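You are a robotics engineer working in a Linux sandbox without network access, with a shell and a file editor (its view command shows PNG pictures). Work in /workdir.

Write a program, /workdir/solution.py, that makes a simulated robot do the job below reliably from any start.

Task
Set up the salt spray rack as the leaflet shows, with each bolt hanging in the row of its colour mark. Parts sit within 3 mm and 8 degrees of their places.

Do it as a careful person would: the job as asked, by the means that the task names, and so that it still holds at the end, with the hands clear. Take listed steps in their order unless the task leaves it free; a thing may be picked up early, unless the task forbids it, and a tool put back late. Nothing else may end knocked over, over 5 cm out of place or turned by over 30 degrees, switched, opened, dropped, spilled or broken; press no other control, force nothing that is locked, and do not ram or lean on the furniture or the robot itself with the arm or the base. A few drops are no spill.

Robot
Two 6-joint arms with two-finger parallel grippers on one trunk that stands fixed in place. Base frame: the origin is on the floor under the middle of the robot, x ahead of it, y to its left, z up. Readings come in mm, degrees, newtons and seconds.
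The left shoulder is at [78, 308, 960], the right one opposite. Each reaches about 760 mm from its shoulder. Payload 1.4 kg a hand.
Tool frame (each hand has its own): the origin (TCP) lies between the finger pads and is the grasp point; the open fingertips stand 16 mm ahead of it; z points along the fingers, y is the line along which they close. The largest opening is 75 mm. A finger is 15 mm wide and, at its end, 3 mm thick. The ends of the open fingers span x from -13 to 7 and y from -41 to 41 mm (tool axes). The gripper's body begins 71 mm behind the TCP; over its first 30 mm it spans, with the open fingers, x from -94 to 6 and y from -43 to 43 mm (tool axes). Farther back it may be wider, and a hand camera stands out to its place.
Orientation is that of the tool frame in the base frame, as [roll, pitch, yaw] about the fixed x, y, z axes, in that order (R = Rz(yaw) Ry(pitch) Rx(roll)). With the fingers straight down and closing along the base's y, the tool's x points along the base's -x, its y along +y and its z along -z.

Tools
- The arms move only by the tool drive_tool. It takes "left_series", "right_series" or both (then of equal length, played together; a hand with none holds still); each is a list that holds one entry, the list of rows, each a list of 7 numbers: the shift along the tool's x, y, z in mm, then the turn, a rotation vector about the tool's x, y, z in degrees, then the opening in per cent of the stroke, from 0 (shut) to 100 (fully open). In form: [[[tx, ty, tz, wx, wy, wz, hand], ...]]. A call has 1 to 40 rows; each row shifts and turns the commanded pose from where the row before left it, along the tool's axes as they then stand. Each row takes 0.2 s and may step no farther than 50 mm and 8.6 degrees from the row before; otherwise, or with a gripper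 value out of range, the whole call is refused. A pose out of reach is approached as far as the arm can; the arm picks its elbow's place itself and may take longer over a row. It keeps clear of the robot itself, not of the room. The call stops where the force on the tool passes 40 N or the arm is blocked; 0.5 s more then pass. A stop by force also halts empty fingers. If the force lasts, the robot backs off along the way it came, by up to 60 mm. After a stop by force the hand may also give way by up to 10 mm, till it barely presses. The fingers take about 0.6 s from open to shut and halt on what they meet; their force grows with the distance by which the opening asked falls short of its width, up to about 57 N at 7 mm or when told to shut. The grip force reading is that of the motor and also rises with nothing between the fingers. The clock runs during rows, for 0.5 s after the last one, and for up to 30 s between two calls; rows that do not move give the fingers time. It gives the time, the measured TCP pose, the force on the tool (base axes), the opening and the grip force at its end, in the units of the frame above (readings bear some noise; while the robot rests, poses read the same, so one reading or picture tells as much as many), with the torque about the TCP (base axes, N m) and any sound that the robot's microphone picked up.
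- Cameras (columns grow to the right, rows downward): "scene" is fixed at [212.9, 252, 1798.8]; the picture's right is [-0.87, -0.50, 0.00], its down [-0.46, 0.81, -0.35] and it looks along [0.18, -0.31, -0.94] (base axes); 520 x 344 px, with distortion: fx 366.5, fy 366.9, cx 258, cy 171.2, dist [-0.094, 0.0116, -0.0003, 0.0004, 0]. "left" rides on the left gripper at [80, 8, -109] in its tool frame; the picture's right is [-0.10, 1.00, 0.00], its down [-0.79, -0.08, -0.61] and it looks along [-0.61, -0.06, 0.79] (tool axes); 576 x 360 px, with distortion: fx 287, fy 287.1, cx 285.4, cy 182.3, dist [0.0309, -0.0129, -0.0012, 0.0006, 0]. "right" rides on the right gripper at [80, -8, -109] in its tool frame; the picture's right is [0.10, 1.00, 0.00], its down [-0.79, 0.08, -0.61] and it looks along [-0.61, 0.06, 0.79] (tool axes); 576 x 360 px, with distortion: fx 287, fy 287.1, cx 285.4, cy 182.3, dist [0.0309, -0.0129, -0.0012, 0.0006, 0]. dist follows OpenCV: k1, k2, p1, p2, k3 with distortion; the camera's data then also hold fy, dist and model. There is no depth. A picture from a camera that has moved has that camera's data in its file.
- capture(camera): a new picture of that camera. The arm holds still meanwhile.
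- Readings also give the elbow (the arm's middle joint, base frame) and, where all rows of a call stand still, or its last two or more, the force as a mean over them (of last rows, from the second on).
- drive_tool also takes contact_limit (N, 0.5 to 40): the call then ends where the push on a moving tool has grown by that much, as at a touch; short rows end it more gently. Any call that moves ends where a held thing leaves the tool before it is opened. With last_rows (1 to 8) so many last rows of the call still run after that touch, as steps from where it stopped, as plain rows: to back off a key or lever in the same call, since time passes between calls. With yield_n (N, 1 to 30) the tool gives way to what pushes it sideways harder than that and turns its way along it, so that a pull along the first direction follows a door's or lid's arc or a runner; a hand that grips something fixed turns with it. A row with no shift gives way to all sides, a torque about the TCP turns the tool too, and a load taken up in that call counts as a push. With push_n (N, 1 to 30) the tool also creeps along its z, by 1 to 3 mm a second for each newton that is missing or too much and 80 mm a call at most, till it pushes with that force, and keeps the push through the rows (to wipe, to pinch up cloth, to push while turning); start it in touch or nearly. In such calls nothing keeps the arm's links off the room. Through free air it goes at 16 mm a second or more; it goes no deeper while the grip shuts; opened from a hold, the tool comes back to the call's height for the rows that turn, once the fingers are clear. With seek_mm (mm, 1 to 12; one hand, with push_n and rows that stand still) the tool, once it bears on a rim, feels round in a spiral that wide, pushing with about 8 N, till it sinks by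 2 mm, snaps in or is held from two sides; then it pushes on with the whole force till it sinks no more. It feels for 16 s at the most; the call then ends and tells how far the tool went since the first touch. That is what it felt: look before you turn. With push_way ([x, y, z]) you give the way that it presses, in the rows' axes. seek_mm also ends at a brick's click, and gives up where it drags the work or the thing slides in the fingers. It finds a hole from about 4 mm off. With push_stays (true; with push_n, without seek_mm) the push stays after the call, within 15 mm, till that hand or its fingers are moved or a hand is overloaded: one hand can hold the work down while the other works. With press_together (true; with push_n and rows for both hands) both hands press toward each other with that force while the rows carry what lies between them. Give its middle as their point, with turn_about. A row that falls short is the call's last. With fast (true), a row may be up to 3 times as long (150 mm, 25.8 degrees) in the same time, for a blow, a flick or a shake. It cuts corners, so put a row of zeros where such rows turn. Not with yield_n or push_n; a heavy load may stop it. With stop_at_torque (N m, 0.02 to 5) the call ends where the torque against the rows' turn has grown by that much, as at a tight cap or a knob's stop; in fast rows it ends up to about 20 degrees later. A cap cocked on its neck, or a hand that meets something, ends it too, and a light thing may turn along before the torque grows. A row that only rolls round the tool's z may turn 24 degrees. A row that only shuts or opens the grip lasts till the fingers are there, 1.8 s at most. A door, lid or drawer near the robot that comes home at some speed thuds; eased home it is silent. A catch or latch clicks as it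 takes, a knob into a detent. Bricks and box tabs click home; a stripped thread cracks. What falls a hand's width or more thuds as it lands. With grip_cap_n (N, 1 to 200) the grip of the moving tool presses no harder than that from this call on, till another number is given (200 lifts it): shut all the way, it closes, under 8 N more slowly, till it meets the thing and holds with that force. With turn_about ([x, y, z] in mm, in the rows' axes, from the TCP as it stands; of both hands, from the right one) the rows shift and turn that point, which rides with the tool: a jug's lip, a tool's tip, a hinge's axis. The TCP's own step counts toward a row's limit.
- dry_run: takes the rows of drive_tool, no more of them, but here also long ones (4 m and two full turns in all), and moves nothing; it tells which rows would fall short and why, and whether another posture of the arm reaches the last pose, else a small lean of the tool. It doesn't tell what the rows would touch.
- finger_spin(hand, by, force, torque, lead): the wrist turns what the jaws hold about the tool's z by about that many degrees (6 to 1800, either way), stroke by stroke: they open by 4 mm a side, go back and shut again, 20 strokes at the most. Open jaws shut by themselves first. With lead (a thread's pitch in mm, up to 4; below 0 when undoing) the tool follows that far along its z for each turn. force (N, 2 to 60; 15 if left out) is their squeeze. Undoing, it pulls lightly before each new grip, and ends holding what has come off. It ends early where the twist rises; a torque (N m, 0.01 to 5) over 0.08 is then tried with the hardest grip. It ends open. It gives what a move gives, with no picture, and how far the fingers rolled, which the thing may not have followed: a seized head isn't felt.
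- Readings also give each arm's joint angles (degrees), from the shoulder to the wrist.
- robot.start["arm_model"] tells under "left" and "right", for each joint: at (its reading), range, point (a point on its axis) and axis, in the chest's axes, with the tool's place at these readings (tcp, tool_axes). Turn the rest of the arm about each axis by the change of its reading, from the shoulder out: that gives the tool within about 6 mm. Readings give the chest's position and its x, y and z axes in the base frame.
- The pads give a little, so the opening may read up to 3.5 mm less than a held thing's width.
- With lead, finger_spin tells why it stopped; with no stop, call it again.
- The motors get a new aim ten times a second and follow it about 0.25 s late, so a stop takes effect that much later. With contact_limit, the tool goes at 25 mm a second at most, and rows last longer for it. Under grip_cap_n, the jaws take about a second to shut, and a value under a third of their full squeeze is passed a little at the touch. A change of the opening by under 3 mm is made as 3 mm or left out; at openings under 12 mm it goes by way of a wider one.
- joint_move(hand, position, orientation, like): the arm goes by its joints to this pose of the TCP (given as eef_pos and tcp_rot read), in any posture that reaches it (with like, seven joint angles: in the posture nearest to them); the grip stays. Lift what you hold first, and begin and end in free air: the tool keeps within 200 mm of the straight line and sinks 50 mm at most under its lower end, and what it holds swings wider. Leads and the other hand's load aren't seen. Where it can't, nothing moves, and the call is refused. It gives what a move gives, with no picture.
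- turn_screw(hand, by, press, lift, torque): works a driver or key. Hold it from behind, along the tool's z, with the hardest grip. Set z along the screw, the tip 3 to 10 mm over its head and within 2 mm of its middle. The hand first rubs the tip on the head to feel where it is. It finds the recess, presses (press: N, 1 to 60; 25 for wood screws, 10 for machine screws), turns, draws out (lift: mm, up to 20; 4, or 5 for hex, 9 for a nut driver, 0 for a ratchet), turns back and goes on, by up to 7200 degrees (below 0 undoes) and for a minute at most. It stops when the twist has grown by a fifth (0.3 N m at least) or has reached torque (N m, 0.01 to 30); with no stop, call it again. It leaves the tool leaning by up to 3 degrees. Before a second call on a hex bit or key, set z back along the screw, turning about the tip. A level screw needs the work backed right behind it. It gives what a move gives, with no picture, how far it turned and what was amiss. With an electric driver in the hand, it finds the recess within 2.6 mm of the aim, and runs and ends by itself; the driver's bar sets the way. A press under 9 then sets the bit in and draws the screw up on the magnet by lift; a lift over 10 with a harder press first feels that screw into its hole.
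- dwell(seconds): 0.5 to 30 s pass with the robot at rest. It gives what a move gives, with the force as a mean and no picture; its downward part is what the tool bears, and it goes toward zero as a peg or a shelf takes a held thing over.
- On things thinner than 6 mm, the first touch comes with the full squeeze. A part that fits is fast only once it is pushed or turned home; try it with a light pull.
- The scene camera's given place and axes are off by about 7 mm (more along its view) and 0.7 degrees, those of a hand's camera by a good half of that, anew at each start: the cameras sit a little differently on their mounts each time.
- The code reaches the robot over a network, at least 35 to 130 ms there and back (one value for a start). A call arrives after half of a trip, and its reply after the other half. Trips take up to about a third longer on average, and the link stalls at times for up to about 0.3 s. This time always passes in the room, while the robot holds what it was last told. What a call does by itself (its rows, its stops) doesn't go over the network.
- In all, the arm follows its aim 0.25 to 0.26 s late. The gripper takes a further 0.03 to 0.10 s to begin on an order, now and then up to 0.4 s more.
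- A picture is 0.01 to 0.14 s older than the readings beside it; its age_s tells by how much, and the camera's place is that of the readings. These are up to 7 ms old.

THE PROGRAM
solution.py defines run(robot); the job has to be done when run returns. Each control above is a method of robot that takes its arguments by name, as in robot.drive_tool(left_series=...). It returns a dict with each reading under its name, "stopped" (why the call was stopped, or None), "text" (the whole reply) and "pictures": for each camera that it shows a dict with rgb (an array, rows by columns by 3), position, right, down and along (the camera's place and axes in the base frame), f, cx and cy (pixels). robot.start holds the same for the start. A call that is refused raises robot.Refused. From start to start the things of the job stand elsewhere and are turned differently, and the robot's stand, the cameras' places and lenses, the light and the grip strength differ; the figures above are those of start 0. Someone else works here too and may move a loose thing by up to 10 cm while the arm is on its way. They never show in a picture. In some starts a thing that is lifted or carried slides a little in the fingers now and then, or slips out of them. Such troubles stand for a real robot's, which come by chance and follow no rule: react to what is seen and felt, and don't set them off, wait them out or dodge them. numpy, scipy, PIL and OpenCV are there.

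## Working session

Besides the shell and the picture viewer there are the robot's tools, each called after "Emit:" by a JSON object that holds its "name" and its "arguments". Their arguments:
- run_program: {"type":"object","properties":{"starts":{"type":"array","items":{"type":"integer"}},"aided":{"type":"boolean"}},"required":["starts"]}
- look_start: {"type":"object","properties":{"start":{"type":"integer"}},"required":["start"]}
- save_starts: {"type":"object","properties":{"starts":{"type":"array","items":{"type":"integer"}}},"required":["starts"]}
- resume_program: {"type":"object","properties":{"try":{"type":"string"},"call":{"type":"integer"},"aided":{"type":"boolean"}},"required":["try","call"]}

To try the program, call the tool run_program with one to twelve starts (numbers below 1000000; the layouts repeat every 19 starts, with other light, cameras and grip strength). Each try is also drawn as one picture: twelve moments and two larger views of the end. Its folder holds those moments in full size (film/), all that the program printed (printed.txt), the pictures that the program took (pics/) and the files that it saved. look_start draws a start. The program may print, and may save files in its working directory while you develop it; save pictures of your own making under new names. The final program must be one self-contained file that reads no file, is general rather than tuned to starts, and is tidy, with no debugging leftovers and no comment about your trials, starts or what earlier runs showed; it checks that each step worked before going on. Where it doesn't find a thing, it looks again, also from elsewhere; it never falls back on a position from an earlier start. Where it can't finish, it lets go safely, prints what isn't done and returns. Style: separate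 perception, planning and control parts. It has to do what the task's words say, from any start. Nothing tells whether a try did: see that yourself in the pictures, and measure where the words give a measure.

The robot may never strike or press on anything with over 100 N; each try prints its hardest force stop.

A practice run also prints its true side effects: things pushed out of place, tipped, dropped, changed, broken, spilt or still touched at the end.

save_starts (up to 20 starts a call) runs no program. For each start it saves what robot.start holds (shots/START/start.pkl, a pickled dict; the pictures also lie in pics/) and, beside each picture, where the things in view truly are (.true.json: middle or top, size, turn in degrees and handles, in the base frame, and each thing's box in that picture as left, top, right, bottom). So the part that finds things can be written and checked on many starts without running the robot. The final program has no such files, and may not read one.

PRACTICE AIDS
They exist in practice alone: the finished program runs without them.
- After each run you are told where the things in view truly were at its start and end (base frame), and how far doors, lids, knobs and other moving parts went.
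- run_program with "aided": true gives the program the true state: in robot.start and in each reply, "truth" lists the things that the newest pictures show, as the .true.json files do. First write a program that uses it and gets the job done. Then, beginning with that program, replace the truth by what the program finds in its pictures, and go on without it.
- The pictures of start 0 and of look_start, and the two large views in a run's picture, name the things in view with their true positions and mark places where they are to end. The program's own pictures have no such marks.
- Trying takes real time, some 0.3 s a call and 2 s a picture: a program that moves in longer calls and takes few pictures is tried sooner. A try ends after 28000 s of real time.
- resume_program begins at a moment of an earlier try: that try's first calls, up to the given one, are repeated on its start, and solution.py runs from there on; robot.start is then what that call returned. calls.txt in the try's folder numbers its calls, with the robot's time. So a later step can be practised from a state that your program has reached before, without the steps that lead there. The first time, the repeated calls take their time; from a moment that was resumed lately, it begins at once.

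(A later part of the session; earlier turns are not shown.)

```bash
cd /workdir; cat src/f_task.py src/g_arm.py; cat src/b_models.py
```

```text
# ======================================================================================
# Planning: where to look from
# ======================================================================================

def plan_views(world, tracker, sample, targets, limit, rng, near=330.):
    """Joint readings from which a hand's camera sees the targets, each from three sides if it can.

    sample is any view of that camera, posed in the tool frame."""
    relief, side = world.relief(), tracker.kinematics.side
    count = 5000
    places = targets[rng.integers(len(targets), size=count)] * [1, 1, 0] + rng.uniform((-260, -170, 870), (40, 170, 990), (count, 3))
    outward = places - tracker.kinematics.foot
    tools = Pose(tool_turn(np.degrees(np.arctan2(outward[:, 1], outward[:, 0])) + rng.uniform(-80, 80, count),
                           rng.uniform(-20, 35, count)), places)
    joints = tracker.readings(tools)
    good = (tracker.kinematics.slack(joints) > 6) & (places[:, 1] * side > -150)
    tools, joints = tools[good], joints[good]
    outline = tools(hand_probes(FULL_OPENING, side)[::3])
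    good = ((relief.gap(outline, 44) > 30) & (outline[..., 2] > CEILING + 10)).all(1) & arm_is_clear(relief, tracker.kinematics, joints)
    tools, joints = tools[good][:700], joints[good][:700]
    eyes, back = tools(sample.pose.p), tools.inv()
    landmarks = np.vstack([body.pose(body.shape.points[::6]) for body in world.fixtures[1:]])
    anchored = np.clip(sample.sees(back(landmarks)).sum(1) / 35, 0, 1) ** 2
    rays = eyes[:, None] - targets
    worth = sample.sees(back(targets)) * np.minimum(near / norm(rays), 1) ** 2 * anchored[:, None]
    for aside in circle(22, 0, 4):
        worth *= .5 + .5 * sample.sees(back(targets + aside))
    for distance in (16, 32, 55, 90):
        worth *= relief.gap(targets + unit(rays) * distance) > 0
    need, chosen = np.ones(len(targets)), []
    while len(joints) and len(chosen) < limit:
        gain = worth @ need
        best = gain.argmax()
        if gain[best] < .035 * len(targets) * (len(chosen) > 2):
            break
        chosen.append(joints[best])
        need = need * (1 - .55 * worth[best])
        worth = worth * np.where(worth[best] > .3, np.clip(angle(rays, rays[best]) / 25, 0, 1), 1)
    tour = [tracker.joints]
    while chosen:
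        tour.append(chosen.pop(int(np.argmin([norm(q - tour[-1]) for q in chosen]))))
    return tour[1:]


# ======================================================================================
# Planning: how to grip a part and where to set it down on its way
# ======================================================================================

STAND_OFF = 38.
PICK_PLAY, RELEASE_PLAY = 13., 7.
GIVE, ELBOW_BEND = 3., 42.
HOP_COST = 14.
BANKS, YAWS = (0, -9, 9), (0, -12, 12, -24, 24)


def ease(relief, tracker, tools, openings, rise):
    """The cost of working at these tool poses, coming along the fingers and going up by rise, and the poses,
    each lifted by up to GIVE where that takes the fingertips off the ground."""
    kinematics, side = tracker.kinematics, tracker.kinematics.side
    near = (tools.axis[:, 2] < -.2) & (norm(tools.p - kinematics.foot) < 760)
    lift, openings = np.zeros(len(near)), np.minimum(openings + np.zeros(len(near)), FULL_OPENING)
    lift[near] = np.maximum(1 - relief.gap(tools[near](hand_probes(openings[near], side, [0])), 2).min(1), 0)
    cost = np.where(near & (lift < GIVE), lift, CROWDED)
    tools = tools.shifted(lift[:, None] * UP)
    for back, up, share in ((0, 0, 1), (0, rise, .3), (STAND_OFF, 0, .3), (14, 0, .3), (0, rise / 2, .3)):
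        index = np.flatnonzero(cost < CROWDED)
        if len(index):
            poses = tools[index].shifted(up * UP - back * tools.axis[index])
            joints = tracker.readings(poses)
            slack = np.where(joints[:, 2] > ELBOW_BEND, kinematics.slack(joints), -1)
            cost[index[slack < 2]] = CROWDED
            index, poses, joints, slack = (values[slack >= 2] for values in (index, poses, joints, slack))
            tight = crowding(relief, poses, openings[index], side) + CROWDED * ~arm_is_clear(relief, kinematics, joints)
            awkward = (np.maximum(14 - slack, 0) / 6 + np.maximum(72 - joints[:, 2], 0) / 9
                       + abs(joints[:, 4] - 90) / 60 + abs(joints[:, 5]) / 150)
            cost[index] += np.where(tight >= CROWDED, CROWDED, share * (tight + awkward))
    return cost, tools


def hold_options(relief, trackers, kind, pose, rise, plays, banks=(0,), yaws=(0,)):
    """For each arm and each hold of a part at this pose: the least cost, and the tool's pose, opening and skew that have it.

    plays: how much wider than the part the fingers may open; banks, yaws: by how much they may be turned (about
    the tool's x and the vertical) as they come, to square the part as they shut."""
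    square, point, count = pose @ kind.alike[:, None] @ kind.holds, vec(0, 0, 11), len(kind.costs)
    play, bank, yaw = (values.reshape(-1, 1, 1) for values in np.meshgrid(plays, banks, yaws))
    turns = rot(yaw[:, 0] * UP)[:, None, None] @ square.R @ rot(bank[:, 0] * vec(1, 0, 0))[:, None, None]
    tools = Pose(turns.reshape(-1, 3, 3), (square(point) - turns @ point).reshape(-1, 3))
    skew, widths = np.hypot(bank, yaw), np.tile(kind.widths, (len(square.p), 1))
    openings, skews = (widths + play + .4 * skew).ravel(), (skew + 0 * widths).ravel()
    extra = (2.5 * (plays[0] - play) + 4 * (skew > 0) + skew * np.where((skew <= 12) | (widths < 40), .25, CROWDED)).ravel()
    found = []
    for tracker in trackers:
        cost, lifted = ease(relief, tracker, tools, openings, rise)
        least = (cost + extra).reshape(-1, count).argmin(0) * count + np.arange(count)
        found.append(((cost + extra)[least] + kind.costs, lifted.R[least], lifted.p[least], openings[least], skews[least]))
    costs, turns, places, openings, skews = joined(found)
    return costs, Pose(turns, places), openings, skews


def way_out(relief, part):
    """How far a part has to be lifted to come clear of what surrounds it."""
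    return max(0., 15 - relief.gap(part.pose(part.kind.skin), 4).min())


def is_berthed(relief, part):
    """Whether a part sits in a hole, on a pin or on pegs, where it can't turn."""
    return part.kind is DECK or relief.gap(part.pose(part.kind.skin)).min() < -5


def clear_spots(world, relief, foot, count):
    """Level places with much room around them, within easy reach."""
    places = world.board(grid(-190, 150, -560, 560, 0, 10).reshape(-1, 3))
    places[:, 2] = -relief.gap(places)
    level = np.all([abs(relief.gap(places + aside)) < 1 for aside in (*circle(42, 0, 8), *circle(20, 0, 4))], 0)
    room = sum(np.clip(relief.gap(places, margin) / 20 + 1, 0, 1) for margin in (44, 60, 80, 110))
    merit = np.where(level & (relief.gap(places, 44) > -1) & (abs(places[:, 2] - TABLE_Z - 6) < 8),
                     room - abs(norm((places - foot)[:, :2]) - 380) / 70, -np.inf)
    spots = []
    while len(spots) < count and merit.max() > -2:
        spots.append(places[merit.argmax()])
        merit[norm(places - spots[-1]) < 90] = -np.inf
    return spots


def set_down(kind, turn, spot):
    """The pose of a part that touches the ground with its middle over a spot."""
    return Pose(turn, spot - turn @ kind.middle * [1, 1, 0] - (kind.skin @ turn.T)[:, 2].min() * UP)


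def stations(world, relief, part, foot):
    """Where a part can be set down for a new grip, as (cost, site)."""
    kind, found = part.kind, []
    spins = (0, 30) if kind.period == 60 else (0,)
    if kind in (BOLT, POST):
        holes = [hole for hole in BLOCK_HOLES if relief.gap(world.board(vec(*hole, BLOCK_Z + 1)), 22) > 0]
        found += [(0, Site(world.block, Pose(attitude(spin), (*hole, BOARD_Z)), BLOCK_Z - BOARD_Z, 8))
                  for hole in holes for spin in spins]
    tilt = angle(part.pose.axis, UP)
    ways = [(6, poise, poise) for poise in kind.poises if poise % 180]
    ways += [(3 + (lean - poise) / 6, lean, poise) for lean, poise in kind.falls if lean < tilt]
    for spot in clear_spots(world, relief, foot, 0 if kind is DECK else 2):
        if kind is not POST:
            found += [(25 if kind is BOLT else 0, Site(FLOOR, set_down(kind, attitude(spin), spot))) for spin in spins]
        found += [(price, Site(FLOOR, set_down(kind, attitude(heading, lean, 30), spot),
                               lands=set_down(kind, attitude(heading, poise, 30), spot)))
                  for price, lean, poise in ways for heading in range(0, 360, 45)]
    return found


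def drop_places(world, relief, part, foot):
    """Where a part can be let go on the ground just as it is held, as (cost, site)."""
    return [(60, Site(FLOOR, set_down(part.kind, part.pose.R, spot))) for spot in clear_spots(world, relief, foot, 3)]


class Hop:
    """One carry of a part: which tracker's arm does it, with what opening, the tool's pose in the part's frame
    as the fingers come (take) and when they have squared it (hold), the width held, and where to."""

    def __init__(self, cost, part, tracker, opening, take, hold, width, site):
        self.cost, self.part, self.tracker, self.site = cost, part, tracker, site
        self.opening, self.take, self.hold, self.width = opening, take, hold, width


def plan_hop(world, trackers, part, goal, whim):
    """The first carry on the cheapest way that brings the part to its goal (to any free place if that is None).

    whim(count) gives extra costs that vary the choice of grip."""
    kind, relief = part.kind, world.relief(part)

    def put_costs(site):
        return hold_options(relief, trackers, kind, site.pose.shifted(site.slide * UP),
                            site.depth + 10 - site.slide, [RELEASE_PLAY])[0]

    def take_costs(site):
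        return hold_options(relief, trackers, kind, site.lands or site.pose, site.depth + 15, [PICK_PLAY])[0]

    take, tools, openings, skews = hold_options(
        relief, trackers, kind, part.pose, way_out(relief, part), [PICK_PLAY, PICK_PLAY - 5],
        *(() if is_berthed(relief, part) else (BANKS, YAWS)))
    take, rough = take + whim(len(take)), 3 * np.maximum(skews - 12, 0)
    sites, onward = [goal], [put_costs(goal) if goal else np.full(len(take), CROWDED)]
    if take.min() < CROWDED and (take + rough + onward[0]).min() > 2 * HOP_COST:
        takers, putters = (costs.reshape(len(trackers), -1).min(1) for costs in (take, onward[0]))
        handed_over = goal and putters[takers.argmin()] >= CROWDED
        foot = vec(20, 0, 0) if handed_over else trackers[takers.argmin()].kinematics.foot
        stops = [stop for stop in stations(world, relief, part, foot)
                 if goal or norm(stop[1].pose(kind.middle) - part.middle) > 60]
        puts = np.reshape([put_costs(site) + price + HOP_COST for price, site in stops], (len(stops), len(take)))
        takes = np.reshape([take_costs(site) for _, site in stops], puts.shape)
        rest = (takes + (onward[0] if goal else 0)).min(1)
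        links = np.array([(row + puts).min(1) for row in takes]).reshape(len(stops), len(stops))
        for _ in range(3):
            rest = np.minimum(rest, (links + rest).min(1, initial=np.inf))
        sites += [site for _, site in stops]
        onward += list(puts + rest[:, None])
    total = take + np.array([costs + rough * bool(site and site.depth) for site, costs in zip(sites, onward)])
    site, choice = np.unravel_index(total.argmin(), total.shape)
    if total.min() >= CROWDED:
        return None
    arm, index = divmod(choice, len(kind.costs))
    chosen, holds = part.pose.inv() @ tools[choice], kind.alike @ kind.holds[index]
    print('  hop', round(total.min(), 1), 'take', round(take[choice], 1), 'direct', round(total[0].min(), 1), 'arm', trackers[arm].kinematics.side, 'width', round(kind.widths[index], 1), 'at', kind.holds[index](vec(-1.5, 0, 11))[2].round(), 'tilt', round(angle(tools[choice].axis, -UP)), 'skew', round(norm(turn_of(holds.R @ chosen.R.T)).min()), 'goal' if site == 0 else (sites[site].pose.p.round(), sites[site].pose.axis))  # DEBUG
    return Hop(total.min(), part, trackers[arm], openings[choice], chosen,
               holds[norm(turn_of(holds.R @ chosen.R.T)).argmin()], kind.widths[index], sites[site])


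def plan_put(relief, tracker, held, opening, site):
    """The cost of setting the held part down at a site, and the turn about its axis that suits the arm best."""
    seats = site.pose @ held.kind.alike
    cost, _ = ease(relief, tracker, seats.shifted(site.slide * UP) @ held.pose.inv(),
                   opening + RELEASE_PLAY, site.depth + 10 - site.slide)
    return cost.min(), held.kind.alike[cost.argmin()]


def release_height(relief, tool, opening, side):
    """How far above this pose the tool has to stay for its fingers to open freely."""
    fingers = np.vstack(hand_probes(vec(opening, opening + RELEASE_PLAY), side, (0, 1)))
    return np.clip(1 - relief.gap(tool(fingers)).min(), 0, 10)


def roomy_opening(relief, tool, least, side):
    """An opening of least or more that brings the fingers no nearer to anything, here and on their way out."""
    poses = tool.shifted(-np.outer((0, 12, 24), tool.axis))
    openings = np.minimum(least + vec(0, 4, 8), FULL_OPENING)
    costs = [crowding(relief, poses, opening, side).sum() for opening in openings]
    return max(opening for opening, cost in zip(openings, costs) if opening == openings[0] or cost <= min(costs[0], 20))


# ======================================================================================
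# Control: one arm
# ======================================================================================

class Arm:
    """Drives one arm by joint readings, with its joints' friction and sag allowed for."""

    def __init__(self, robot, name):
        self.robot, self.name = robot, name
        self.side = 1 if name == 'left' else -1
        self.kinematics = Kinematics(self.side)
        self.tracker = HandTracker(self.kinematics)
        self.lean, self.order = np.zeros(6), FULL_OPENING
        self._read(robot.start)
        self.command = self.joints

    def _read(self, reply):
        self.reply = reply  # DEBUG
        turn = Rotation.from_euler('xyz', reply[self.name + '_tcp_rot'], degrees=True).as_matrix()
        self.reading = Pose(turn, reply[self.name + '_eef_pos'])
        self.joints = self.kinematics.inverse(self.reading)
        if np.isnan(self.joints).any():
            self.joints = np.delete(reply[self.name + '_joint angles'], 2)
        self.opening = reply[self.name + '_opening']
        self.tracker.follow(self.joints, self.lean)

    @property
    def pose(self):
        """The true pose of the tool."""
        return self.tracker.pose()

    def reaches(self, pose):
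        return np.isfinite(self.tracker.readings(pose)).all()

    def play(self, commands, opening=None, **options):
        """Sends joint commands as rows, one after the other; tells why they were stopped, if they were."""
        if opening is not None:
            self.order = float(np.clip(opening, 0, FULL_OPENING))
        rows, last = [], self.kinematics.forward(self.command)
        for command in commands:
            twist = last.twist_to(self.kinematics.forward(command))
            count = 1 + int(max(norm(twist[:3]) / 48, norm(twist[3:]) / 8.3))
            for _ in range(count):
                rows.append([float(v) for v in (*(twist.reshape(2, 3) @ last.R / count).ravel(),
                                                self.order / FULL_OPENING * 100)])
                last = last.moved(twist / count)
        for first in range(0, len(rows), 40):
            try:
                reply = self.robot.drive_tool(**{self.name + '_series': [rows[first:first + 40]]}, **options)
            except self.robot.Refused as refusal:
                raise Trouble(f'a move was refused: {refusal}') from refusal
            self._read(reply)
            log_call(self, rows[first:first + 40], commands, reply)  # DEBUG
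            if reply['stopped'] or 'out of reach' in reply['text']:
                self.command = self.joints
                return reply['stopped'] or 'it was out of reach'
        self.command = commands[-1]
        return None

    def friction(self, joints):
        """How far each joint trails its command; the shoulder trails more the farther out the hand is."""
        reach = norm((self.kinematics.forward(joints).p - self.kinematics.foot)[:2])
        return vec(.3, .3 + reach / 600, .5, .55, .5, .4)

    def trace(self, path, opening=None, free=True):
        """Follows joint readings row by row, leading each joint by its friction.

        Where the path ends in free air, what it falls short by is allowed for in the next moves."""
        commands, at, driven = [], self.joints, np.zeros(6)
        for goal in path:
            moving = abs(goal - at) > .08
            driven, at = np.where(moving, np.sign(goal - at), driven), np.where(moving, goal, at)
            commands.append(goal + driven * self.friction(goal))
        self.lean = np.where(driven, driven, self.lean)
        stopped = self.play(commands + commands[-1:], opening)
        if stopped:
            raise Trouble(f'a move was stopped: {stopped}')
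        miss = norm(self.reading.p - self.kinematics.forward(path[-1]).p)
        log_trace(self, path, driven, free)  # DEBUG
        if free:
            self.command = self.command + (self.joints - path[-1]) * max(.5, 1 - 4 / max(miss, 1))

    def travel(self, waypoints, opening, speed=36.):
        """Follows straight joint lines at an eased pace (speed in mm a row)."""
        dense = np.vstack([joint_line(a, b, .5) for a, b in zip(waypoints, waypoints[1:])])
        tool = self.kinematics.forward(dense)
        turning = np.maximum(angle(tool.axis[1:], tool.axis[:-1]), angle(tool.R[1:, :, 0], tool.R[:-1, :, 0]))
        length = np.append(0, np.cumsum(np.maximum(norm(np.diff(tool.p, axis=0)), 5 * turning) + 1e-6))
        count = 2 + int(length[-1] / speed)
        pace = np.minimum(1, np.minimum(np.arange(count) + 1, count - np.arange(count)) / 2.5)
        marks = np.cumsum(pace) / pace.sum() * length[-1]
        self.trace(np.column_stack([np.interp(marks, length, column) for column in dense.T]), opening)

    def slide(self, poses, step=10., free=True):
        """Moves the tool along straight lines through true poses (step in mm a row)."""
        path = []
        for start, goal in zip([self.pose, *poses], poses):
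            twist = start.twist_to(goal)
            shares = np.linspace(0, 1, 2 + int(max(norm(twist[:3]), 4 * norm(twist[3:])) / step))[1:]
            path += [self.tracker.readings(start.moved(share * twist)) for share in shares]
        if not np.isfinite(path).all():
            raise Trouble('a place is out of reach')
        self.trace(path, free=free)

    def reach(self, goal, step=10., within=3.):
        """Slides to a pose in free air, and again till it is there."""
        for _ in range(4):
            self.slide([goal], step)
            print('    reach', self.pose.twist_to(goal))  # DEBUG
            if norm(self.pose.p - goal.p) < within:
                break

    def grip(self, opening, force=200):
        """Opens or shuts the fingers, pressing with that force at the most."""
        for _ in range(3):
            if not self.play([self.command] * 2, opening, grip_cap_n=force):
                break

    def wait(self):
        """Stands still till empty fingers would have shut."""
        self.play([self.command] * 4)


# ======================================================================================
# What the things of the job look like (board frame: origin under the board's middle)
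# ======================================================================================

TABLE_Z, BOARD_Z, BASE_Z, BLOCK_Z, DECK_Z = 740., 752., 768., 782., 824.
TABLE = (-234., 481., -602., 602.)
BLOCK = (4.5, 100.5, -341., -189.)
BLOCK_HOLES = [(x, y) for x in (20., 85.) for y in (-205., -265., -325.)]
TUBE_SEAT, FUNNEL_SEAT = (-75., -295.), (-75., -360.)
POST_SEATS = [(-80., 194. + 52 * i) for i in range(4)]
DECK_SEAT = (50., 275., 760.)
LEAFLET_X = 200.
PINS = [(-35., -74.), (-35., -119.)]
POST_HOLES = [(44., -28.), (44., 122.), (-44., -28.), (-44., 122.)]
SOCKET = (28., -98.)
DECK_Y = 47.
ROWS = (45., 0., -45.)
MARK_X = -50.
FINISHES = ('zinc', 'yellow', 'black')
BOLT_TONES = {'zinc': (-.32, -.15), 'yellow': (.45, -.25), 'black': (-.32, -1.5)}
MARK_TONES = {'zinc': (-.3, .36), 'yellow': (.45, .2), 'black': (-.3, -.65)}


def board_shape():
    shape = Shape(10).box(-130, 130, -400, 400, TABLE_Z, BOARD_Z, foot=True)
    shape.step = 5
    shape.box(*BLOCK, BOARD_Z, BLOCK_Z, foot=True).box(-92, -68, 181, 363, BOARD_Z, 764, foot=True)
    for x, y in BLOCK_HOLES:
        shape.ring(8.7, BLOCK_Z, x, y)
    for (x, y), half, radius, top in ((TUBE_SEAT, 22, 17.1, 760), (FUNNEL_SEAT, 18.5, 12.7, 766)):
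        shape.box(x - half, x + half, y - half, y + half, BOARD_Z, top, foot=True).ring(radius, top, x, y)
    for x in (-1, 1):
        for y in (-1, 1):
            shape.box(60.5 * x, 68 * x, 120 * y, 148 * y, BOARD_Z, 758).box(40 * x, 68 * x, 140.5 * y, 148 * y, BOARD_Z, 758)
    return shape.box(-127, -107, -85, 85, BOARD_Z - 1, BOARD_Z + .1)


def table_shape():
    return Shape(16).box(*TABLE, TABLE_Z - 30, TABLE_Z)


def leaflet_shape(half=210.):
    """The leaflet on its stand; the origin lies under the middle of its lower edge."""
    side = ((0, TABLE_Z), (0, 746), (148, 1002), (152, 1000), (170, TABLE_Z))
    shape = Shape(12).solid([(x, y, z) for y in (-half, half) for x, z in side])
    return shape.loop([(0, -half, 746), (0, half, 746), (148, half, 1002), (148, -half, 1002)])


def base_shape():
    shape = Shape(4).box(-60, 60, -140, 140, BOARD_Z, BASE_Z, foot=True).ring(16.7, BASE_Z, *SOCKET)
    for x, y in POST_HOLES:
        shape.ring(5.1, BASE_Z, x, y)
    for x, y in PINS:
        shape.cone(6.1, BASE_Z, 6.1, 788, x, y).ring(6.1, 788, x, y)
    for row in ROWS:
        shape.patch(MARK_X - 7, MARK_X + 7, DECK_Y + row - 15, DECK_Y + row + 15, BASE_Z)
    return shape


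def deck_shape():
    shape = Shape(4).box(-56, 56, -87, 87, 0, 8, foot=True).box(-4.8, 4.8, -24.7, 24.7, 8, 30, foot=True)
    for side in (-1, 1):
        for y in (-75, 75):
            shape.ring(5.4, 8, 44 * side, y)
        for y in ROWS:
            shape.ring(8.4, 8, 34 * side, y)
    return shape


def nut_shape():
    return Shape(3).prism(circle(13.6, 14.1, 6), 0, foot=True).ring(9, 14.1).ring(9, 0)


def bolt_shape():
    return Shape(3).prism(circle(13.8, 59.8, 6), 50.8, foot=True).cone(7.8, 0, 7.8, 50.8).ring(7.4, 2)


def post_shape():
    shape = Shape(3).cone(5, 0, 5, 9.7).cone(7.9, 9.7, 7.9, 66).cone(5, 66, 5, 75.4)
    return shape.ring(4.9, .2).ring(7.9, 9.7).ring(7.9, 66).ring(4.9, 75.4)


def tube_shape():
    return Shape(4).cone(16.1, 0, 16.1, 84.8).ring(16.1, 0).ring(16.1, 84.8).ring(13.2, 84.8)


def funnel_shape():
    shape = Shape(4).cone(11.2, 0, 11.2, 8.8).cone(14.2, 8.8, 28, 36.8).cone(28, 36.8, 28, 48)
    return shape.ring(11.2, 0).ring(14.2, 8.8).ring(28, 48).ring(25.9, 48)


def pinches(turns, costs, height, width, place=11.):
    """Ways to pinch a part at a height on its axis, with that point so far ahead of the TCP (place):
    the tool's turns and positions in the part's frame, the widths held and the costs."""
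    return turns, height * UP - turns @ vec(-1.5, 0, place), np.full(len(turns), width), costs + np.zeros(len(turns))


def side_grip(height, width, cost=0., spin=0., place=11.):
    """The fingers close across the part's axis. A long part is best not held with its axis toward the camera."""
    pitches = np.arange(-180, 180, 5)
    costs = cost + np.minimum(abs(pitches) / 40, 2) ** 2 + 6 * (height > 50) * np.exp(-((pitches + 30) / 17) ** 2)
    return pinches(tool_turn(spin, pitches), costs, height, width, place)


def hexagon_grips(height):
    return [side_grip(height, 27.7 * np.cos(np.radians(30 - abs(spin))), cost, spin)
            for spin, cost in ((0, 0), (15, 3), (-15, 3), (30, 2.5))]


def end_grip(length, cost):
    """The fingers close along the axis of a part with a hexagon."""
    spins, banks = np.meshgrid(np.arange(0, 60, 5), (-90, 90))
    return pinches(tool_turn(spins.ravel(), 0, banks.ravel()), cost, length / 2, length)


def attitude(heading, tilt=0., spin=0.):
    return Rotation.from_euler('ZYZ', (heading, tilt, spin), degrees=True).as_matrix()


class Kind:
    """A sort of part, with its axis along z.

    period: the turn about its axis after which it looks the same (0 if it is round); force: how hard it is gripped;
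    poises: the tilts at which it rests on level ground; leans: further (tilt, spin) in which it may come to rest;
    falls: (tilt, poise) such that it drops into the poise when let go at the tilt; reversible: its ends are alike;
    echoes: shifts along its axis at which a printed ring passes for an end."""

    def __init__(self, name, shape, count, middle, period, force, grips, poises, leans=(), falls=(),
                 reversible=False, echoes=()):
        self.name, self.shape, self.count, self.middle = name, shape, count, vec(0, 0, middle)
        self.period, self.force, self.poises, self.falls, self.echoes = period, force, vec(*poises), falls, echoes
        self.skin = np.vstack([shape.points] + [
            circle(r, z, 14, x, y) for r0, z0, r1, z1, x, y in shape.cones
            for r, z in np.linspace((r0, z0), (r1, z1), 2 + int((z1 - z0) / 8))])
        self.length = self.skin[:, 2].max()
        turns, places, widths, costs = joined(grips)
        x, y, z = np.moveaxis(Pose(turns, places).inv()(self.skin), -1, 0)
        swept = (z < FINGER_TIP + 1) & (x < 7) & (x > finger_back(z) - 1)
        free = ~(swept & ((abs(y) > widths[:, None] / 2 + 1.5) | (z < -55))).any(1)
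        self.holds, self.widths, self.costs = Pose(turns, places)[free], widths[free], costs[free]
        step = np.clip(400 / norm(self.skin - self.middle).max(), 6, 20)
        self.rests = [attitude(heading, tilt, spin) for tilt, spin in [*((tilt, 30) for tilt in poises), *leans]
                      for heading in np.arange(0, 360 if tilt % 180 else period or 1, step)]
        self.slants = [attitude(heading, tilt, spin) for tilt in range(13, 90 if reversible else 170, 13)
                       for heading in np.arange(0, 360, step / np.sin(np.radians(tilt))) for spin in range(0, period or 1, 30)]
        turns = np.array([attitude(spin, tilt) for tilt in (0, 180)[:1 + reversible] for spin in range(0, 360, period or 15)])
        self.alike = Pose(turns, self.middle - turns @ self.middle)


NUT = Kind('nut', nut_shape(), 2, 7, 60, 45, [*hexagon_grips(7), end_grip(14, 5)],
           (0, 90), [(20, 30), (38, 0), (38, 30), (60, 30)], [(25, 0), (45, 0)], reversible=True)
BOLT = Kind('bolt', bolt_shape(), 6, 36, 60, 200,
            [*hexagon_grips(55), end_grip(60, 9), *(side_grip(z, 15.6, 4, spin) for z in (18, 38) for spin in (0, 20, 40))],
            (0, 85, 180), [(72, 30), (90, 30), (99, 30)], [(105, 85)])
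POST = Kind('post', post_shape(), 4, 37.7, 0, 200, [side_grip(58, 16, place=6), side_grip(58, 16, 1), side_grip(38, 16, 4)],
            (0, 90), [(78, 0)], reversible=True)
DECK = Kind('deck', deck_shape(), 1, 4, 180, 200, [side_grip(20, 50, place=8), side_grip(20, 10, 0, 90, 8)], (0,))
TUBE = Kind('tube', tube_shape(), 1, 42.5, 0, 20,
            [side_grip(72, 32, place=6), side_grip(72, 32, .5), side_grip(45, 32, 2, place=6), side_grip(14, 32, 4, place=6)],
            (0, 90, 180), [(tilt, 0) for tilt in (25, 38, 50, 64, 80, 100, 115, 130)], [(105, 90)], echoes=(-9, 9))
FUNNEL = Kind('funnel', funnel_shape(), 1, 28, 0, 12, [side_grip(43, 56)], (0, 66, 180), [(52, 0), (80, 0)], [(100, 66)])
KINDS = (NUT, BOLT, POST, DECK, TUBE, FUNNEL)


class Part(Body):
    """A part of the rack; a bolt also has a finish.

    studied: it was searched for and found in its old place; snug: it stands in a hole that leaves it no play."""

    def __init__(self, kind, pose, finish=None):
        super().__init__(kind.shape, pose)
        self.kind, self.finish, self.studied, self.snug = kind, finish, False, False

    @property
    def middle(self):
        return self.pose(self.kind.middle)

    @property
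    def crown(self):
        """The part's highest points."""
        skin = self.pose(self.kind.skin)
        return skin[skin[:, 2] > skin[:, 2].max() - 3]
```

```bash
cd /workdir; diff -r old/src_023 src; cat src/c_vision.py; cat dev/debug.py
```

```text
diff -r old/src_023/d_world.py src/d_world.py
176c176
< def fit_held(held, view, mount, belief, screens, before):
---
> def fit_held(held, views, mount, belief, screens, before):
178a179
>     The camera rides with the part, so all views are taken as seen from the last one's place.
182c183
<         return fit_body(held.shape, start, [view], hold, screens, prior=prior, offset=offset)
---
>         return fit_body(held.shape, start, views, hold, screens, prior=prior, offset=offset)
189a191,192
>     for view in views:
>         view.pose = views[-1].pose
195c198
<     if kept.visible < 18:
---
>     if kept.visible < 18 * len(views):
diff -r old/src_023/g_arm.py src/g_arm.py
33a34,36
>     def reaches(self, pose):
>         return np.isfinite(self.tracker.readings(pose)).all()
> 
35c38
<         """Sends joint commands as rows, one after the other."""
---
>         """Sends joint commands as rows, one after the other; tells why they were stopped, if they were."""
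47c50,53
<             reply = self.robot.drive_tool(**{self.name + '_series': [rows[first:first + 40]]}, **options)
---
>             try:
>                 reply = self.robot.drive_tool(**{self.name + '_series': [rows[first:first + 40]]}, **options)
>             except self.robot.Refused as refusal:
>                 raise Trouble(f'a move was refused: {refusal}') from refusal
52c58
<                 raise Trouble(f"a move was stopped: {reply['stopped'] or 'it was out of reach'}")
---
>                 return reply['stopped'] or 'it was out of reach'
53a60
>         return None
70c77,79
<         self.play(commands + commands[-1:], opening)
---
>         stopped = self.play(commands + commands[-1:], opening)
>         if stopped:
>             raise Trouble(f'a move was stopped: {stopped}')
108c117,123
<         self.play([self.command] * 2, opening, grip_cap_n=force)
---
>         for _ in range(3):
>             if not self.play([self.command] * 2, opening, grip_cap_n=force):
>                 break
> 
>     def wait(self):
>         """Stands still till empty fingers would have shut."""
>         self.play([self.command] * 4)
diff -r old/src_023/h_worker.py src/h_worker.py
103,104c103,104
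<     def inspect(self, belief, rests_at=None):
<         """Looks, and finds how the held part sits in the fingers; gives the view and whether the part has slid.
---
>     def inspect(self, views, belief, rests_at=None):
>         """Finds how the held part sits in the fingers, and tells whether it has slid.
109d108
<         view = self.look()
114c113
<         self.held.pose, self.traced, slid = fit_held(self.held, view, self.camera.mount, belief,
---
>         self.held.pose, self.traced, slid = fit_held(self.held, views, self.camera.mount, belief,
117c116,126
<         return view, slid
---
>         return slid
> 
>     def inspect_aloft(self):
>         """Lifts the held part and finds its pose anew, from two heights at which different things lie behind it."""
>         views = []
>         for _ in range(2):
>             self.arm.slide([self.arm.pose.shifted(28 * UP)], 8)
>             views.append(self.look())
>         self.traced = 1.
>         print('    aloft')  # DEBUG
>         self.inspect(views, SETTLED)
141c150
<         self.inspect(RESTING, part.middle[2])
---
>         self.inspect([self.look()], RESTING, part.middle[2])
170c179
<         """Draws the open fingers back along themselves."""
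---
>         """Draws the open fingers back along themselves, or upward where the arm can't do that."""
173c182,183
<             self.arm.slide([self.arm.pose.shifted(-STAND_OFF * self.arm.pose.axis)], 8)
---
>             back = self.arm.pose.shifted(-STAND_OFF * self.arm.pose.axis)
>             self.arm.slide([back if self.arm.reaches(back) else self.arm.pose.shifted(STAND_OFF * UP)], 8)
176c186,199
<         """Sets the held part down at a site, lets go and draws back."""
---
>         """Sets the held part down at a site, lets go and draws back.
>         Where it has slid on the way or does not go in, it is lifted, looked at and brought again."""
>         self.inspect([self.look()], SETTLED)
>         for again in range(4):
>             seat, view = self.hover(site)
>             slid = not again and self.inspect([view], STEADY)
>             if not slid and self.insert(seat, site, again):
>                 return self.release(site)
>             self.inspect_aloft()
>         self.world.hints.append(seat(self.held.kind.middle))
>         raise Trouble(f'the {self.held.kind.name} does not go into its place')
> 
>     def hover(self, site):
>         """Brings the held part to just above a site; gives the seat's pose as it shows from there, and that view."""
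178,190c201,207
<         relief = world.relief()
<         self.inspect(SETTLED)
<         for _ in range(3):
<             cost, spin = plan_put(relief, self.tracker, self.held, arm.opening, site)
<             if cost >= CROWDED:
<                 raise Trouble(f'the hand does not fit where the {self.held.kind.name} is to go')
<             above = (site.pose @ spin).shifted((site.depth + 24) * UP) @ self.held.pose.inv()
<             self.go(self.tracker.readings(above))
<             arm.slide([above.shifted(-14 * UP)], 4)
<             view, slid = self.inspect(STEADY)
<             if not slid:
<                 break
<         carrier = Body(site.carrier.shape, site.carrier.pose)
---
>         cost, spin = plan_put(world.relief(), self.tracker, self.held, arm.opening, site)
>         if cost >= CROWDED:
>             raise Trouble(f'the hand does not fit where the {self.held.kind.name} is to go')
>         above = (site.pose @ spin).shifted((site.depth + 24) * UP) @ self.held.pose.inv()
>         self.go(self.tracker.readings(above))
>         arm.slide([above.shifted(-14 * UP)], 4)
>         view, carrier = self.look(), Body(site.carrier.shape, site.carrier.pose)
196,197c213
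<         self.insert(carrier.pose @ site.local @ spin, site)
<         self.release(site)
---
>         return carrier.pose @ site.local @ spin, view
217,219c233,237
<     def insert(self, seat, site):
<         """Brings the held part down to a seat, or as far as the fingers have room. Where it meets the rim of
<         its hole or its pin, it is checked for a slide, lifted, aimed anew and lowered again, in widening circles."""
---
>     def insert(self, seat, site, again):
>         """Brings the held part down to a seat, or as far as the fingers have room, and tells whether it got there.
> 
>         Where it meets the rim of its hole or its pin, it is checked for a slide, lifted, aimed anew and lowered again,
>         in circles that are the wider the more often it has been brought again."""
221c239
<         lead = np.zeros(6)
---
>         lead, grip = np.zeros(6), self.held.pose
223,224c241,243
<         for attempt in range(16 if site.depth else 2):
<             trial = np.append(circle(np.clip(.35 * (attempt - 2), 0, 2.5), 0, 1, phase=137 * attempt), np.zeros(3))
---
>         for attempt in range(4 + again if site.depth else 1):
>             radius = np.clip(.4 * (attempt - 2 + again), 0, 2.5) * (attempt > 0)
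>             trial = np.append(circle(radius, 0, 1, phase=137 * (attempt + 5 * again)), np.zeros(3))
226,228c245,246
<             if height < floor + max(4, site.depth / 5) + (attempt > 3) * site.slide / 2 + 3 * (not site.depth):
<                 return
<             self.traced = 1. if attempt else self.traced
---
>             if height < floor + max(4, site.depth / 5) + (attempt + again > 2) * site.slide / 2 + 3 * (not site.depth):
>                 return True
230c248
<                 self.inspect(RESTING, seat(self.held.kind.middle)[2] + site.depth)
---
>                 self.inspect([self.look()], RESTING, seat(self.held.kind.middle)[2] + site.depth)
232c250,252
<                 self.inspect(STEADY)
---
>                 self.inspect([self.look()], STEADY)
>             if norm(grip.twist_to(self.held.pose)[3:]) > 8:
>                 break
236,237c256
<         self.world.hints.append(seat(self.held.kind.middle))
<         raise Trouble(f'the {self.held.kind.name} does not go into its place')
---
>         return False
259c278
<             arm.play([arm.command] * 4)
---
>             arm.wait()
261c280,282
<             options = [(5, self.origin)] + stations(world, relief, part, foot) + drop_places(world, relief, part, foot)
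---
>             options = drop_places(world, relief, part, foot)
>             if len(tried) < 2:
>                 options += [(5, self.origin)] + stations(world, relief, part, foot)
265c286,287
<             if self.has_dropped() or cost >= CROWDED or len(tried) > 3:
---
>             if self.has_dropped() or cost >= CROWDED or len(tried) > 4:
>                 print('    abandon', self.has_dropped(), cost, len(tried), part.middle)  # DEBUG
275c297
<                 print(trouble)
---
>                 print(f'While setting the {part.kind.name} aside: {trouble}')
diff -r old/src_023/i_job.py src/i_job.py
146,147c146,152
<         finally:
<             worker.recover()
---
>         except Trouble as trouble:
>             self.note_failure(step, trouble)
>         worker.recover()
> 
>     def note_failure(self, step, trouble):
>         print(f'Trouble with {step.name}: {trouble}')
>         step.failures += 1
166,167c171
<                 print(f'{step.name}: {trouble}')
<                 step.failures += 1
---
>                 self.note_failure(step, trouble)


# ======================================================================================
# Perception: fitting known shapes to the edges in pictures
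# ======================================================================================

class View:
    """A picture without distortion, its edge field and the pose of its camera."""

    def __init__(self, picture):
        height, width = picture['rgb'].shape[:2]
        self.focal = vec(picture['f'], picture.get('fy', picture['f']))
        self.centre = vec(picture['cx'], picture['cy'])
        lens = np.array([[self.focal[0], 0, self.centre[0]], [0, self.focal[1], self.centre[1]], [0, 0, 1]])
        us, vs = cv2.initUndistortRectifyMap(lens, np.array(picture.get('dist', np.zeros(5)), float),
                                             None, lens, (width, height), cv2.CV_32FC1)
        self.rgb = cv2.remap(np.ascontiguousarray(picture['rgb']), us, vs, cv2.INTER_CUBIC,
                             borderMode=cv2.BORDER_REPLICATE)
        self.free = (us > 1) & (vs > 1) & (us < width - 2) & (vs < height - 2)
        self.free[[0, -1]] = self.free[:, [0, -1]] = False
        left, _, right = np.linalg.svd(np.column_stack([picture[k] for k in ('right', 'down', 'along')]))
        self.pose = Pose(left @ right, picture['position'])
        smooth = cv2.GaussianBlur(self.rgb.astype(np.float32), (0, 0), .7)
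        smooth *= 170 / max(np.percentile(smooth.mean(2), 80), 60)
        du, dv = cv2.Scharr(smooth, -1, 1, 0) / 32, cv2.Scharr(smooth, -1, 0, 1) / 32
        self.tensor = np.dstack([(du * du).mean(2), (du * dv).mean(2), (dv * dv).mean(2)])
        self.grain = max(1., float(np.sqrt(np.percentile(self.tensor[..., 0] + self.tensor[..., 2], 40))))

    def project(self, points):
        local = (points - self.pose.p) @ self.pose.R
        pixels = local[..., :2] / np.maximum(local[..., 2:], 1) * self.focal + self.centre
        return np.where(local[..., 2:] > 15, pixels, -1e4)

    def lookup(self, image, pixels):
        return image.reshape(-1, *image.shape[2:])[cell_index(pixels[..., 1], pixels[..., 0], image.shape)]

    def sees(self, points):
        return self.lookup(self.free, self.project(points))

    def cover(self, bodies, grow=0):
        """The pixels that the bodies cover."""
        mask = np.zeros(self.free.shape, np.uint8)
        for body in bodies:
            for hull in body.hulls():
                local = (hull - self.pose.p) @ self.pose.R
                ahead, behind = local[local[:, 2] > 20], local[local[:, 2] <= 20]
                if len(ahead):
                    share = (ahead[:, None, 2:] - 20) / (ahead[:, None, 2:] - behind[None, :, 2:])
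                    local = np.vstack([ahead, (ahead[:, None] + share * (behind - ahead[:, None])).reshape(-1, 3)])
                    pixels = (local[:, :2] / local[:, 2:] * self.focal + self.centre).round().astype(np.int32)
                    cv2.fillConvexPoly(mask, cv2.convexHull(pixels), 1)
        kernel = cv2.getStructuringElement(cv2.MORPH_ELLIPSE, (2 * abs(grow) + 1,) * 2)
        return (cv2.dilate if grow >= 0 else cv2.erode)(mask, kernel) > 0

    def contrast(self, tensor, normals):
        """How clearly (0 to 1) the edge field shows an edge across the normals, and its strength."""
        a, b = normals[..., 0], normals[..., 1]
        across = tensor[..., 0] * a * a + 2 * tensor[..., 1] * a * b + tensor[..., 2] * b * b
        strength = np.sqrt(np.maximum(4 * across - 3 * (tensor[..., 0] + tensor[..., 2]), 0))
        above = np.maximum(strength - 1.2 * self.grain, 0)
        return above / (above + 4), strength

    def normals(self, points, steps):
        """Pixels of edge samples, the edge's normals there, and how much each sample counts."""
        pixels = self.project(points)
        along = (self.project(points + .1 * steps) - pixels) * 10
        return pixels, unit(along)[..., ::-1] * [-1, 1], np.minimum(norm(along) / 3, 1)

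    def match(self, points, steps, reach):
        """For each edge sample: the offset to the nearest clear edge (px), its gradient by the
        sample's place (px/mm), its weight, and the weight that a perfect match would have."""
        pixels, normals, full = self.normals(points, steps)
        full = full * self.lookup(self.free, pixels)
        offsets = np.arange(-reach - .5, reach + .6, .5)
        probes = (pixels[:, None] + offsets[:, None] * normals[:, None]).astype(np.float32)
        clear, strength = self.contrast(cv2.remap(self.tensor, probes, None, cv2.INTER_LINEAR), normals[:, None])
        peak = (strength[:, 1:-1] > strength[:, :-2]) & (strength[:, 1:-1] >= strength[:, 2:])
        clear = peak * (clear * self.lookup(self.free, probes))[:, 1:-1]
        best, row = (clear * np.exp(-(offsets[1:-1] / reach) ** 2)).argmax(1), np.arange(len(points))
        before, at, after = (strength[row, best + k] for k in range(3))
        offset = offsets[best + 1] + np.clip(.25 * (before - after) / np.minimum(before - 2 * at + after, -1e-6), -.5, .5)
        local = (points - self.pose.p) @ self.pose.R
        depth, scaled = np.maximum(local[:, 2:], 15), normals * self.focal
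        gradient = np.hstack([scaled, -(scaled * local[:, :2]).sum(1, keepdims=True) / depth]) / depth
        return offset, gradient @ self.pose.R.T, clear[row, best] * full, full


class Fit:
    """Outcome of an edge fit: the pose, its information matrix, and the amounts of edge in sight and matched.

    share is the matched part of what is in sight; traced is the same with faint edges counted as well."""

    def __init__(self, pose, information, visible, matched, faint):
        self.pose, self.information, self.visible, self.matched = pose, information, visible, matched
        self.share, self.traced = matched / (visible + 3), faint / (visible + 3)


def information(shift, turn, frame=np.eye(3)):
    """Information matrix of a twist with these standard deviations along a frame's axes."""
    matrix = np.zeros((6, 6))
    matrix[:3, :3] = frame @ np.diag(np.ones(3) / np.square(shift)) @ frame.T
    matrix[3:, 3:] = frame @ np.diag(np.ones(3) / np.square(turn)) @ frame.T
    return matrix


def fit_edges(observe, pose, prior, belief, reaches):
    """Moves a pose till its edges lie on those in the pictures, held by a belief about a prior pose.

    observe(pose, reach) gives the matches: offsets, their Jacobian by a twist and a swell, weights, full weights."""
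    belief = block_diag(belief, 1)
    for reach in reaches:
        offset, jacobian, weight, full = observe(pose, reach)
        step, scale, pull = np.zeros(7), max(reach / 3, .6), belief[:, :6] @ pose.twist_to(prior)
        for _ in range(3):
            robust = weight / (1 + ((offset - jacobian @ step) / scale) ** 2) / (1.5 * scale) ** 2
            gained = jacobian.T @ (jacobian * robust[:, None])
            step = np.linalg.solve(gained + belief, jacobian.T @ (robust * offset) + pull)
        pose = pose.moved(step[:6])
    met = weight * np.exp(-(offset - jacobian @ step) ** 2 / 1.5)
    return Fit(pose, gained[:6, :6], full.sum(), met.sum(), (4 * met * full / (full + 3 * weight + 1e-9)).sum())


def matches(view, points, steps, reach, centre, swell=0.):
    """Edge matches with their Jacobian by a twist of the samples about a centre, and by a swell of that share
    in size: how large a small thing looks tells little of its distance."""
    if not len(points):
        return np.zeros(0), np.zeros((0, 7)), np.zeros(0), np.zeros(0)
    offset, gradient, weight, full = view.match(points, steps, reach)
    growth = swell * ((points - points.mean(0)) * gradient).sum(1, keepdims=True)
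    return offset, np.hstack([gradient, np.radians(np.cross(points - centre, gradient)), growth]), weight, full


def fit_body(shape, pose, views, belief, others=(), reaches=(5, 4, 3, 2, 2), prior=None, offset=Pose()):
    """The pose that fits the views best, of a frame in which the shape has the given offset."""
    sights, swell = {}, .4 / np.ptp(np.vstack(shape.hulls), axis=0)[:2].max()

    def observe(at, reach):
        if reach not in sights:
            back = at.inv()
            sights[reach] = [(back(points), steps @ at.R) for points, steps in (
                Body(shape, at @ offset).edges(view.pose.p, others) for view in views)]
        return joined([matches(view, at(points), steps @ at.R.T, reach, at.p, swell)
                       for view, (points, steps) in zip(views, sights[reach])])

    return fit_edges(observe, pose, prior or pose, belief, reaches)


def visible_edges(view, bodies, screens=()):
    """Edge samples of all bodies that lie in front of the camera and are not hidden."""
    points, steps = joined([body.edges(view.pose.p) for body in bodies])
    pixels = view.project(points)
    keep = (np.abs(pixels - view.centre) < view.centre + 60).all(1)
    for body in (*bodies, *screens):
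        keep[keep] = ~body.hides(points[keep], view.pose.p)
    return points[keep], steps[keep]


def fit_carrier(sights, mount, prior, belief, starts, reaches):
    """The pose of a frame that carries a camera, from (view, points, steps) seen by that camera."""
    def observe(at, reach, thin=1):
        found = []
        for view, points, steps in sights:
            view.pose = at @ mount
            offset, jacobian, weight, full = matches(view, points[::thin], steps[::thin], reach, at.p)
            found.append((offset, -jacobian, weight, full))
        return joined(found)

    if len(starts) > 1:
        thin = 1 + sum(len(sight[1]) for sight in sights) // 400
        rough = [fit_edges(lambda at, reach: observe(at, reach, thin), start, prior, belief, (10, 7, 4, 2))
                 for start in starts]
        starts = [max(rough, key=lambda fit: fit.matched).pose]
    fit = fit_edges(observe, starts[0], prior, belief, reaches)
    for view, _, _ in sights:
        view.pose = fit.pose @ mount
    return fit


def scatter(pose, covariance, count):
    """The pose and others drawn about it."""
    twists = np.random.default_rng(0).multivariate_normal(np.zeros(6), covariance, count - 1)
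    return [pose] + [pose.moved(twist) for twist in twists]


import pickle, time
np.set_printoptions(precision=2, suppress=True, linewidth=170)
import builtins
def print(*values):
    text = ' '.join(str(v) for v in values)
    with open('log.txt', 'a') as f: f.write(text + '\n')
    if not text.startswith((' ', 'STEP')): builtins.print(text)
COUNT, TRUE, TRACES = [0], {}, []
CENTRES = {'nut': 7, 'bolt': 30, 'tube': 42.5, 'funnel': 24, 'post': 38, 'deck': 15}
def remember_truth(robot):
    for t in robot.start.get('truth') or []:
        if t['name'].endswith('base') or t['name'].endswith('board'): TRUE['base'] = t['centre']
def truth_of(worker, part):
    if not getattr(worker, 'truth', None) or 'base' not in TRUE: return None
    W = worker.world.board @ Pose(None, (-TRUE['base'][0], -TRUE['base'][1], 0))
    c = part.pose(vec(0, 0, CENTRES[part.kind.name]))
    ts = [t for t in worker.truth if t['name'].split()[-1] == part.kind.name]
    if not ts: return None
    t = min(ts, key=lambda t: norm(W(vec(*t['centre'])) - c))
    return c - W(vec(*t['centre'])), t
def check_held(worker):
    r = truth_of(worker, worker.carried()[0])
    if r: print('      held err', r[0], 'tilt', round(angle(worker.carried()[0].pose.axis, UP), 1), r[1].get('tilt'))
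def log_trace(arm, path, driven, free):
    TRACES.append((arm.name, np.array(path), arm.joints, driven, free, arm.opening, arm.order))
    pickle.dump(TRACES, open('traces.pkl', 'wb'))
def note(tag, worker, view, *values):
    COUNT[0] += 1
    print('   ', tag, COUNT[0], worker.arm.name[0], 't', worker.arm.reply['time_s'], *values)
    for part in worker.world.parts:
        r = view.sees(part.middle) and truth_of(worker, part)
        if r and 3 < norm(r[0]) and not getattr(part, 'told', 0) and COUNT[0] > 12 and norm(part.middle - view.pose.p) < 300:
            part.told = 1; print('      OFF', part.kind.name, part.middle, r[0], r[1].get('tilt'))
    with open(f'v{COUNT[0]:03d}.pkl', 'wb') as f:
        pickle.dump(dict(rgb=cv2.imencode('.png', view.rgb)[1], focal=view.focal, centre=view.centre, R=view.pose.R, p=view.pose.p, board=(worker.world.board.R, worker.world.board.p),
                         mount=(worker.camera.mount.R, worker.camera.mount.p), opening=worker.arm.opening, truth=getattr(worker, 'truth', None), base=TRUE.get('base'),
                         parts=[(p.kind.name, p.pose.R, p.pose.p) for p in worker.world.parts + worker.carried()]), f)

def log_call(arm, rows, commands, reply):
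    if reply['stopped'] or 'out of reach' in reply['text'] or 'short' in reply['text']:
        print('  CALL', len(rows), 'rows', reply['text'][:700].replace('\n', ' | '))
        print('  CALL from', arm.command, 'joints', arm.joints, 'opening', arm.opening)
        print('  CALL commands', np.array(commands))
```

```bash
cd /workdir; ls runs | tail -20; grep -nE -A3 "aloft" runs/025_start121/log.txt | grep -E "inspect|held err" | cut -c1-200 | head -70
```

```text
020_start132
021_start121
022_start121
022_start130
022_start133
022_start134
022_start135
022_start136
022_start137
022_start138
023_start130
023_start139
023_start140
023_start141
023_start142
023_start143
024_start130
024_start142
025_start121
025_start140
162-    inspect  0.51 0.56 92 90 1.1 [ 0.01 -0.16  0.06 -0.19 -0.19  0.02] [-0.12  0.08  0.46  0.08  3.54 -0.24]
163-      held err [ 0.12 -0.57  0.41] tilt 0.1 1
193-    inspect  0.52 0.55 92 92 0.6 [ 0.29 -0.07  0.22  0.05  0.51  0.04] [-0.21  0.04  1.56  0.04  1.84 -0.  ]
194-      held err [-0.69  0.2   1.39] tilt 0.3 1
227-    inspect  0.66 0.68 108 110 0.4 [-0.65  0.16 -0.16 -0.05 -0.26  0.  ] [-1.68 -0.02  1.68 -0.03  0.17  0.05]
228-      held err [0.09 0.17 1.45] tilt 0.5 0
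260-    inspect  0.66 0.66 104 104 0.2 [-0.09  0.25 -0.08 -0.14  0.11  0.01] [-0.62  0.16  1.03 -0.15  0.48  0.09]
261-      held err [ 0.1  -0.04  0.67] tilt 0.7 1
296-    inspect  0.59 0.59 104 104 0.2 [-0.17 -0.05 -0.08  0.03  0.01 -0.  ] [-0.57 -0.09  0.86  0.01  0.52  0.05]
297-      held err [-0.27  0.34  0.56] tilt 0.3 0
331-    inspect  0.54 0.54 108 110 0.5 [-0.03  0.1  -0.06 -0.07  0.12  0.01] [-1.17  0.08  2.41 -0.16  1.1   0.15]
332-      held err [ 0.37 -0.05  0.56] tilt 0.2 0
365-    inspect  0.63 0.63 607 607 0.0 [-0.01  0.05  0.02  0.05  0.03 -0.01] [-0.02  0.05  0.04  0.06  0.02 -0.01]
366-      held err [ 0.57  0.08 -0.29] tilt 0.3 0
396-    inspect  0.64 0.65 126 126 0.3 [ 0.32  0.5  -0.11 -0.35  0.38  0.02] [ 0.23  0.52  0.33 -0.43  1.09 -0.29]
397-      held err [-0.38  1.61 -0.21] tilt 1.0 0
607-    inspect SLID 0.59 0.86 81 55 11.1 [ 0.11  0.56  0.12 -0.04  0.04 -0.09] [ 8.    6.81 16.07 -3.17 15.37 -4.86]
608-      held err [  8.79   5.46 -11.01] tilt 13.2 2
650-    inspect  0.86 0.87 56 58 0.3 [-0.01 -0.01  0.03  0.04 -0.02 -0.06] [-1.44  0.19  1.82  0.2  -0.15 -0.31]
651-      held err [  1.26  -6.95 -16.47] tilt 1.0 14
700-    inspect  0.84 0.87 55 57 0.3 [ 0.04  0.03  0.13 -0.03  0.08  0.03] [-1.19  0.47  2.17 -0.2   0.29 -0.22]
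701-      held err [  2.52  -9.09 -16.62] tilt 1.5 16
757-    inspect  0.76 0.8 56 59 0.4 [ 0.06  0.01  0.3  -0.04  0.11  0.11] [-2.29  0.34  3.71 -0.15  0.26  0.04]
758-      held err [  3.63 -11.   -17.51] tilt 0.3 21
771-    inspect  0.6 0.58 74 82 1.3 [-0.58 -0.12  0.83  0.26 -0.89  0.09] [-3.59  0.19  1.67  0.4  -2.79 -0.14]
772-      held err [ -1.61 -11.22 -25.43] tilt 0.5 21
883-    inspect  0.62 0.67 117 117 0.9 [ 0.08 -0.19 -0.04 -0.23  0.07 -0.22] [-1.13 -0.25  1.7  -0.91  1.31 -0.65]
884-      held err [ 0.41 -0.93 -0.79] tilt 105.6 108
913-    inspect  0.59 0.63 153 154 0.8 [-0.36 -0.11  0.44  0.06 -0.63 -0.39] [ 0.23 -0.08 -0.71 -0.01  1.04 -0.24]
914-      held err [0.78 0.73 0.7 ] tilt 0.3 1
949-    inspect  0.63 0.66 116 116 1.2 [-0.04 -0.2   0.03  0.25 -0.08  0.01] [ 0.63 -0.25  0.67  0.51  2.7  -0.01]
950-      held err [ 0.62  0.42 -1.12] tilt 3.1 3
1039-    inspect  0.36 0.36 117 117 0.0 [-0.79 -0.43 -0.01  0.42 -0.62 -0.05] [-0.79 -0.43 -0.01  0.42 -0.62 -0.05]
1040-      held err [-2.25 -0.21  0.68] tilt 0.6 8
1077-    inspect SLID 0.5 0.61 121 109 5.7 [-0.67  0.23  0.01 -0.09 -0.44  0.08] [-10.74   2.4    2.22  -2.07  -9.99  -1.17]
1078-      held err [ 0.8  -0.   -2.15] tilt 10.5 11
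1110-    inspect  0.53 0.59 130 128 1.2 [ 0.22 -0.07  0.02  0.32  0.19 -0.09] [-0.88  0.01  0.99  0.27 -1.76  0.42]
1111-      held err [ 0.46  0.37 -0.9 ] tilt 0.4 2
1144-    inspect  0.68 0.73 120 120 1.6 [-0.24  0.1   0.06  0.02 -0.17  0.05] [-3.2   0.45  2.27 -0.09 -1.99  0.07]
1145-      held err [-0.27  0.26 -0.8 ] tilt 3.5 1
1176-    inspect  0.65 0.7 126 122 1.5 [ 0.03 -0.06 -0.16  0.02 -0.33  0.1 ] [-0.04  0.08  1.01 -1.45  2.44 -0.2 ]
1177-      held err [ 1.52  0.98 -0.31] tilt 85.5 84
1205-    inspect  0.68 0.69 153 153 0.2 [ 0.15 -0.04 -0.15  0.08  0.28 -0.02] [-0.07 -0.01  0.44  0.1   0.67 -0.05]
1206-      held err [-0.01  0.81  1.03] tilt 1.1 0
1241-    inspect  0.67 0.68 150 150 0.2 [ 0.25 -0.02 -0.01 -0.02  0.17  0.  ] [-0.11  0.01  0.72 -0.    0.22  0.01]
1242-      held err [ 0.75  0.14 -0.02] tilt 1.0 1
1278-    inspect  0.81 0.81 134 134 0.1 [-0.05 -0.06 -0.04  0.08 -0.05  0.02] [-0.06 -0.12 -0.09  0.12 -0.1   0.13]
1279-      held err [-0.63  0.17  0.65] tilt 1.2 1
```

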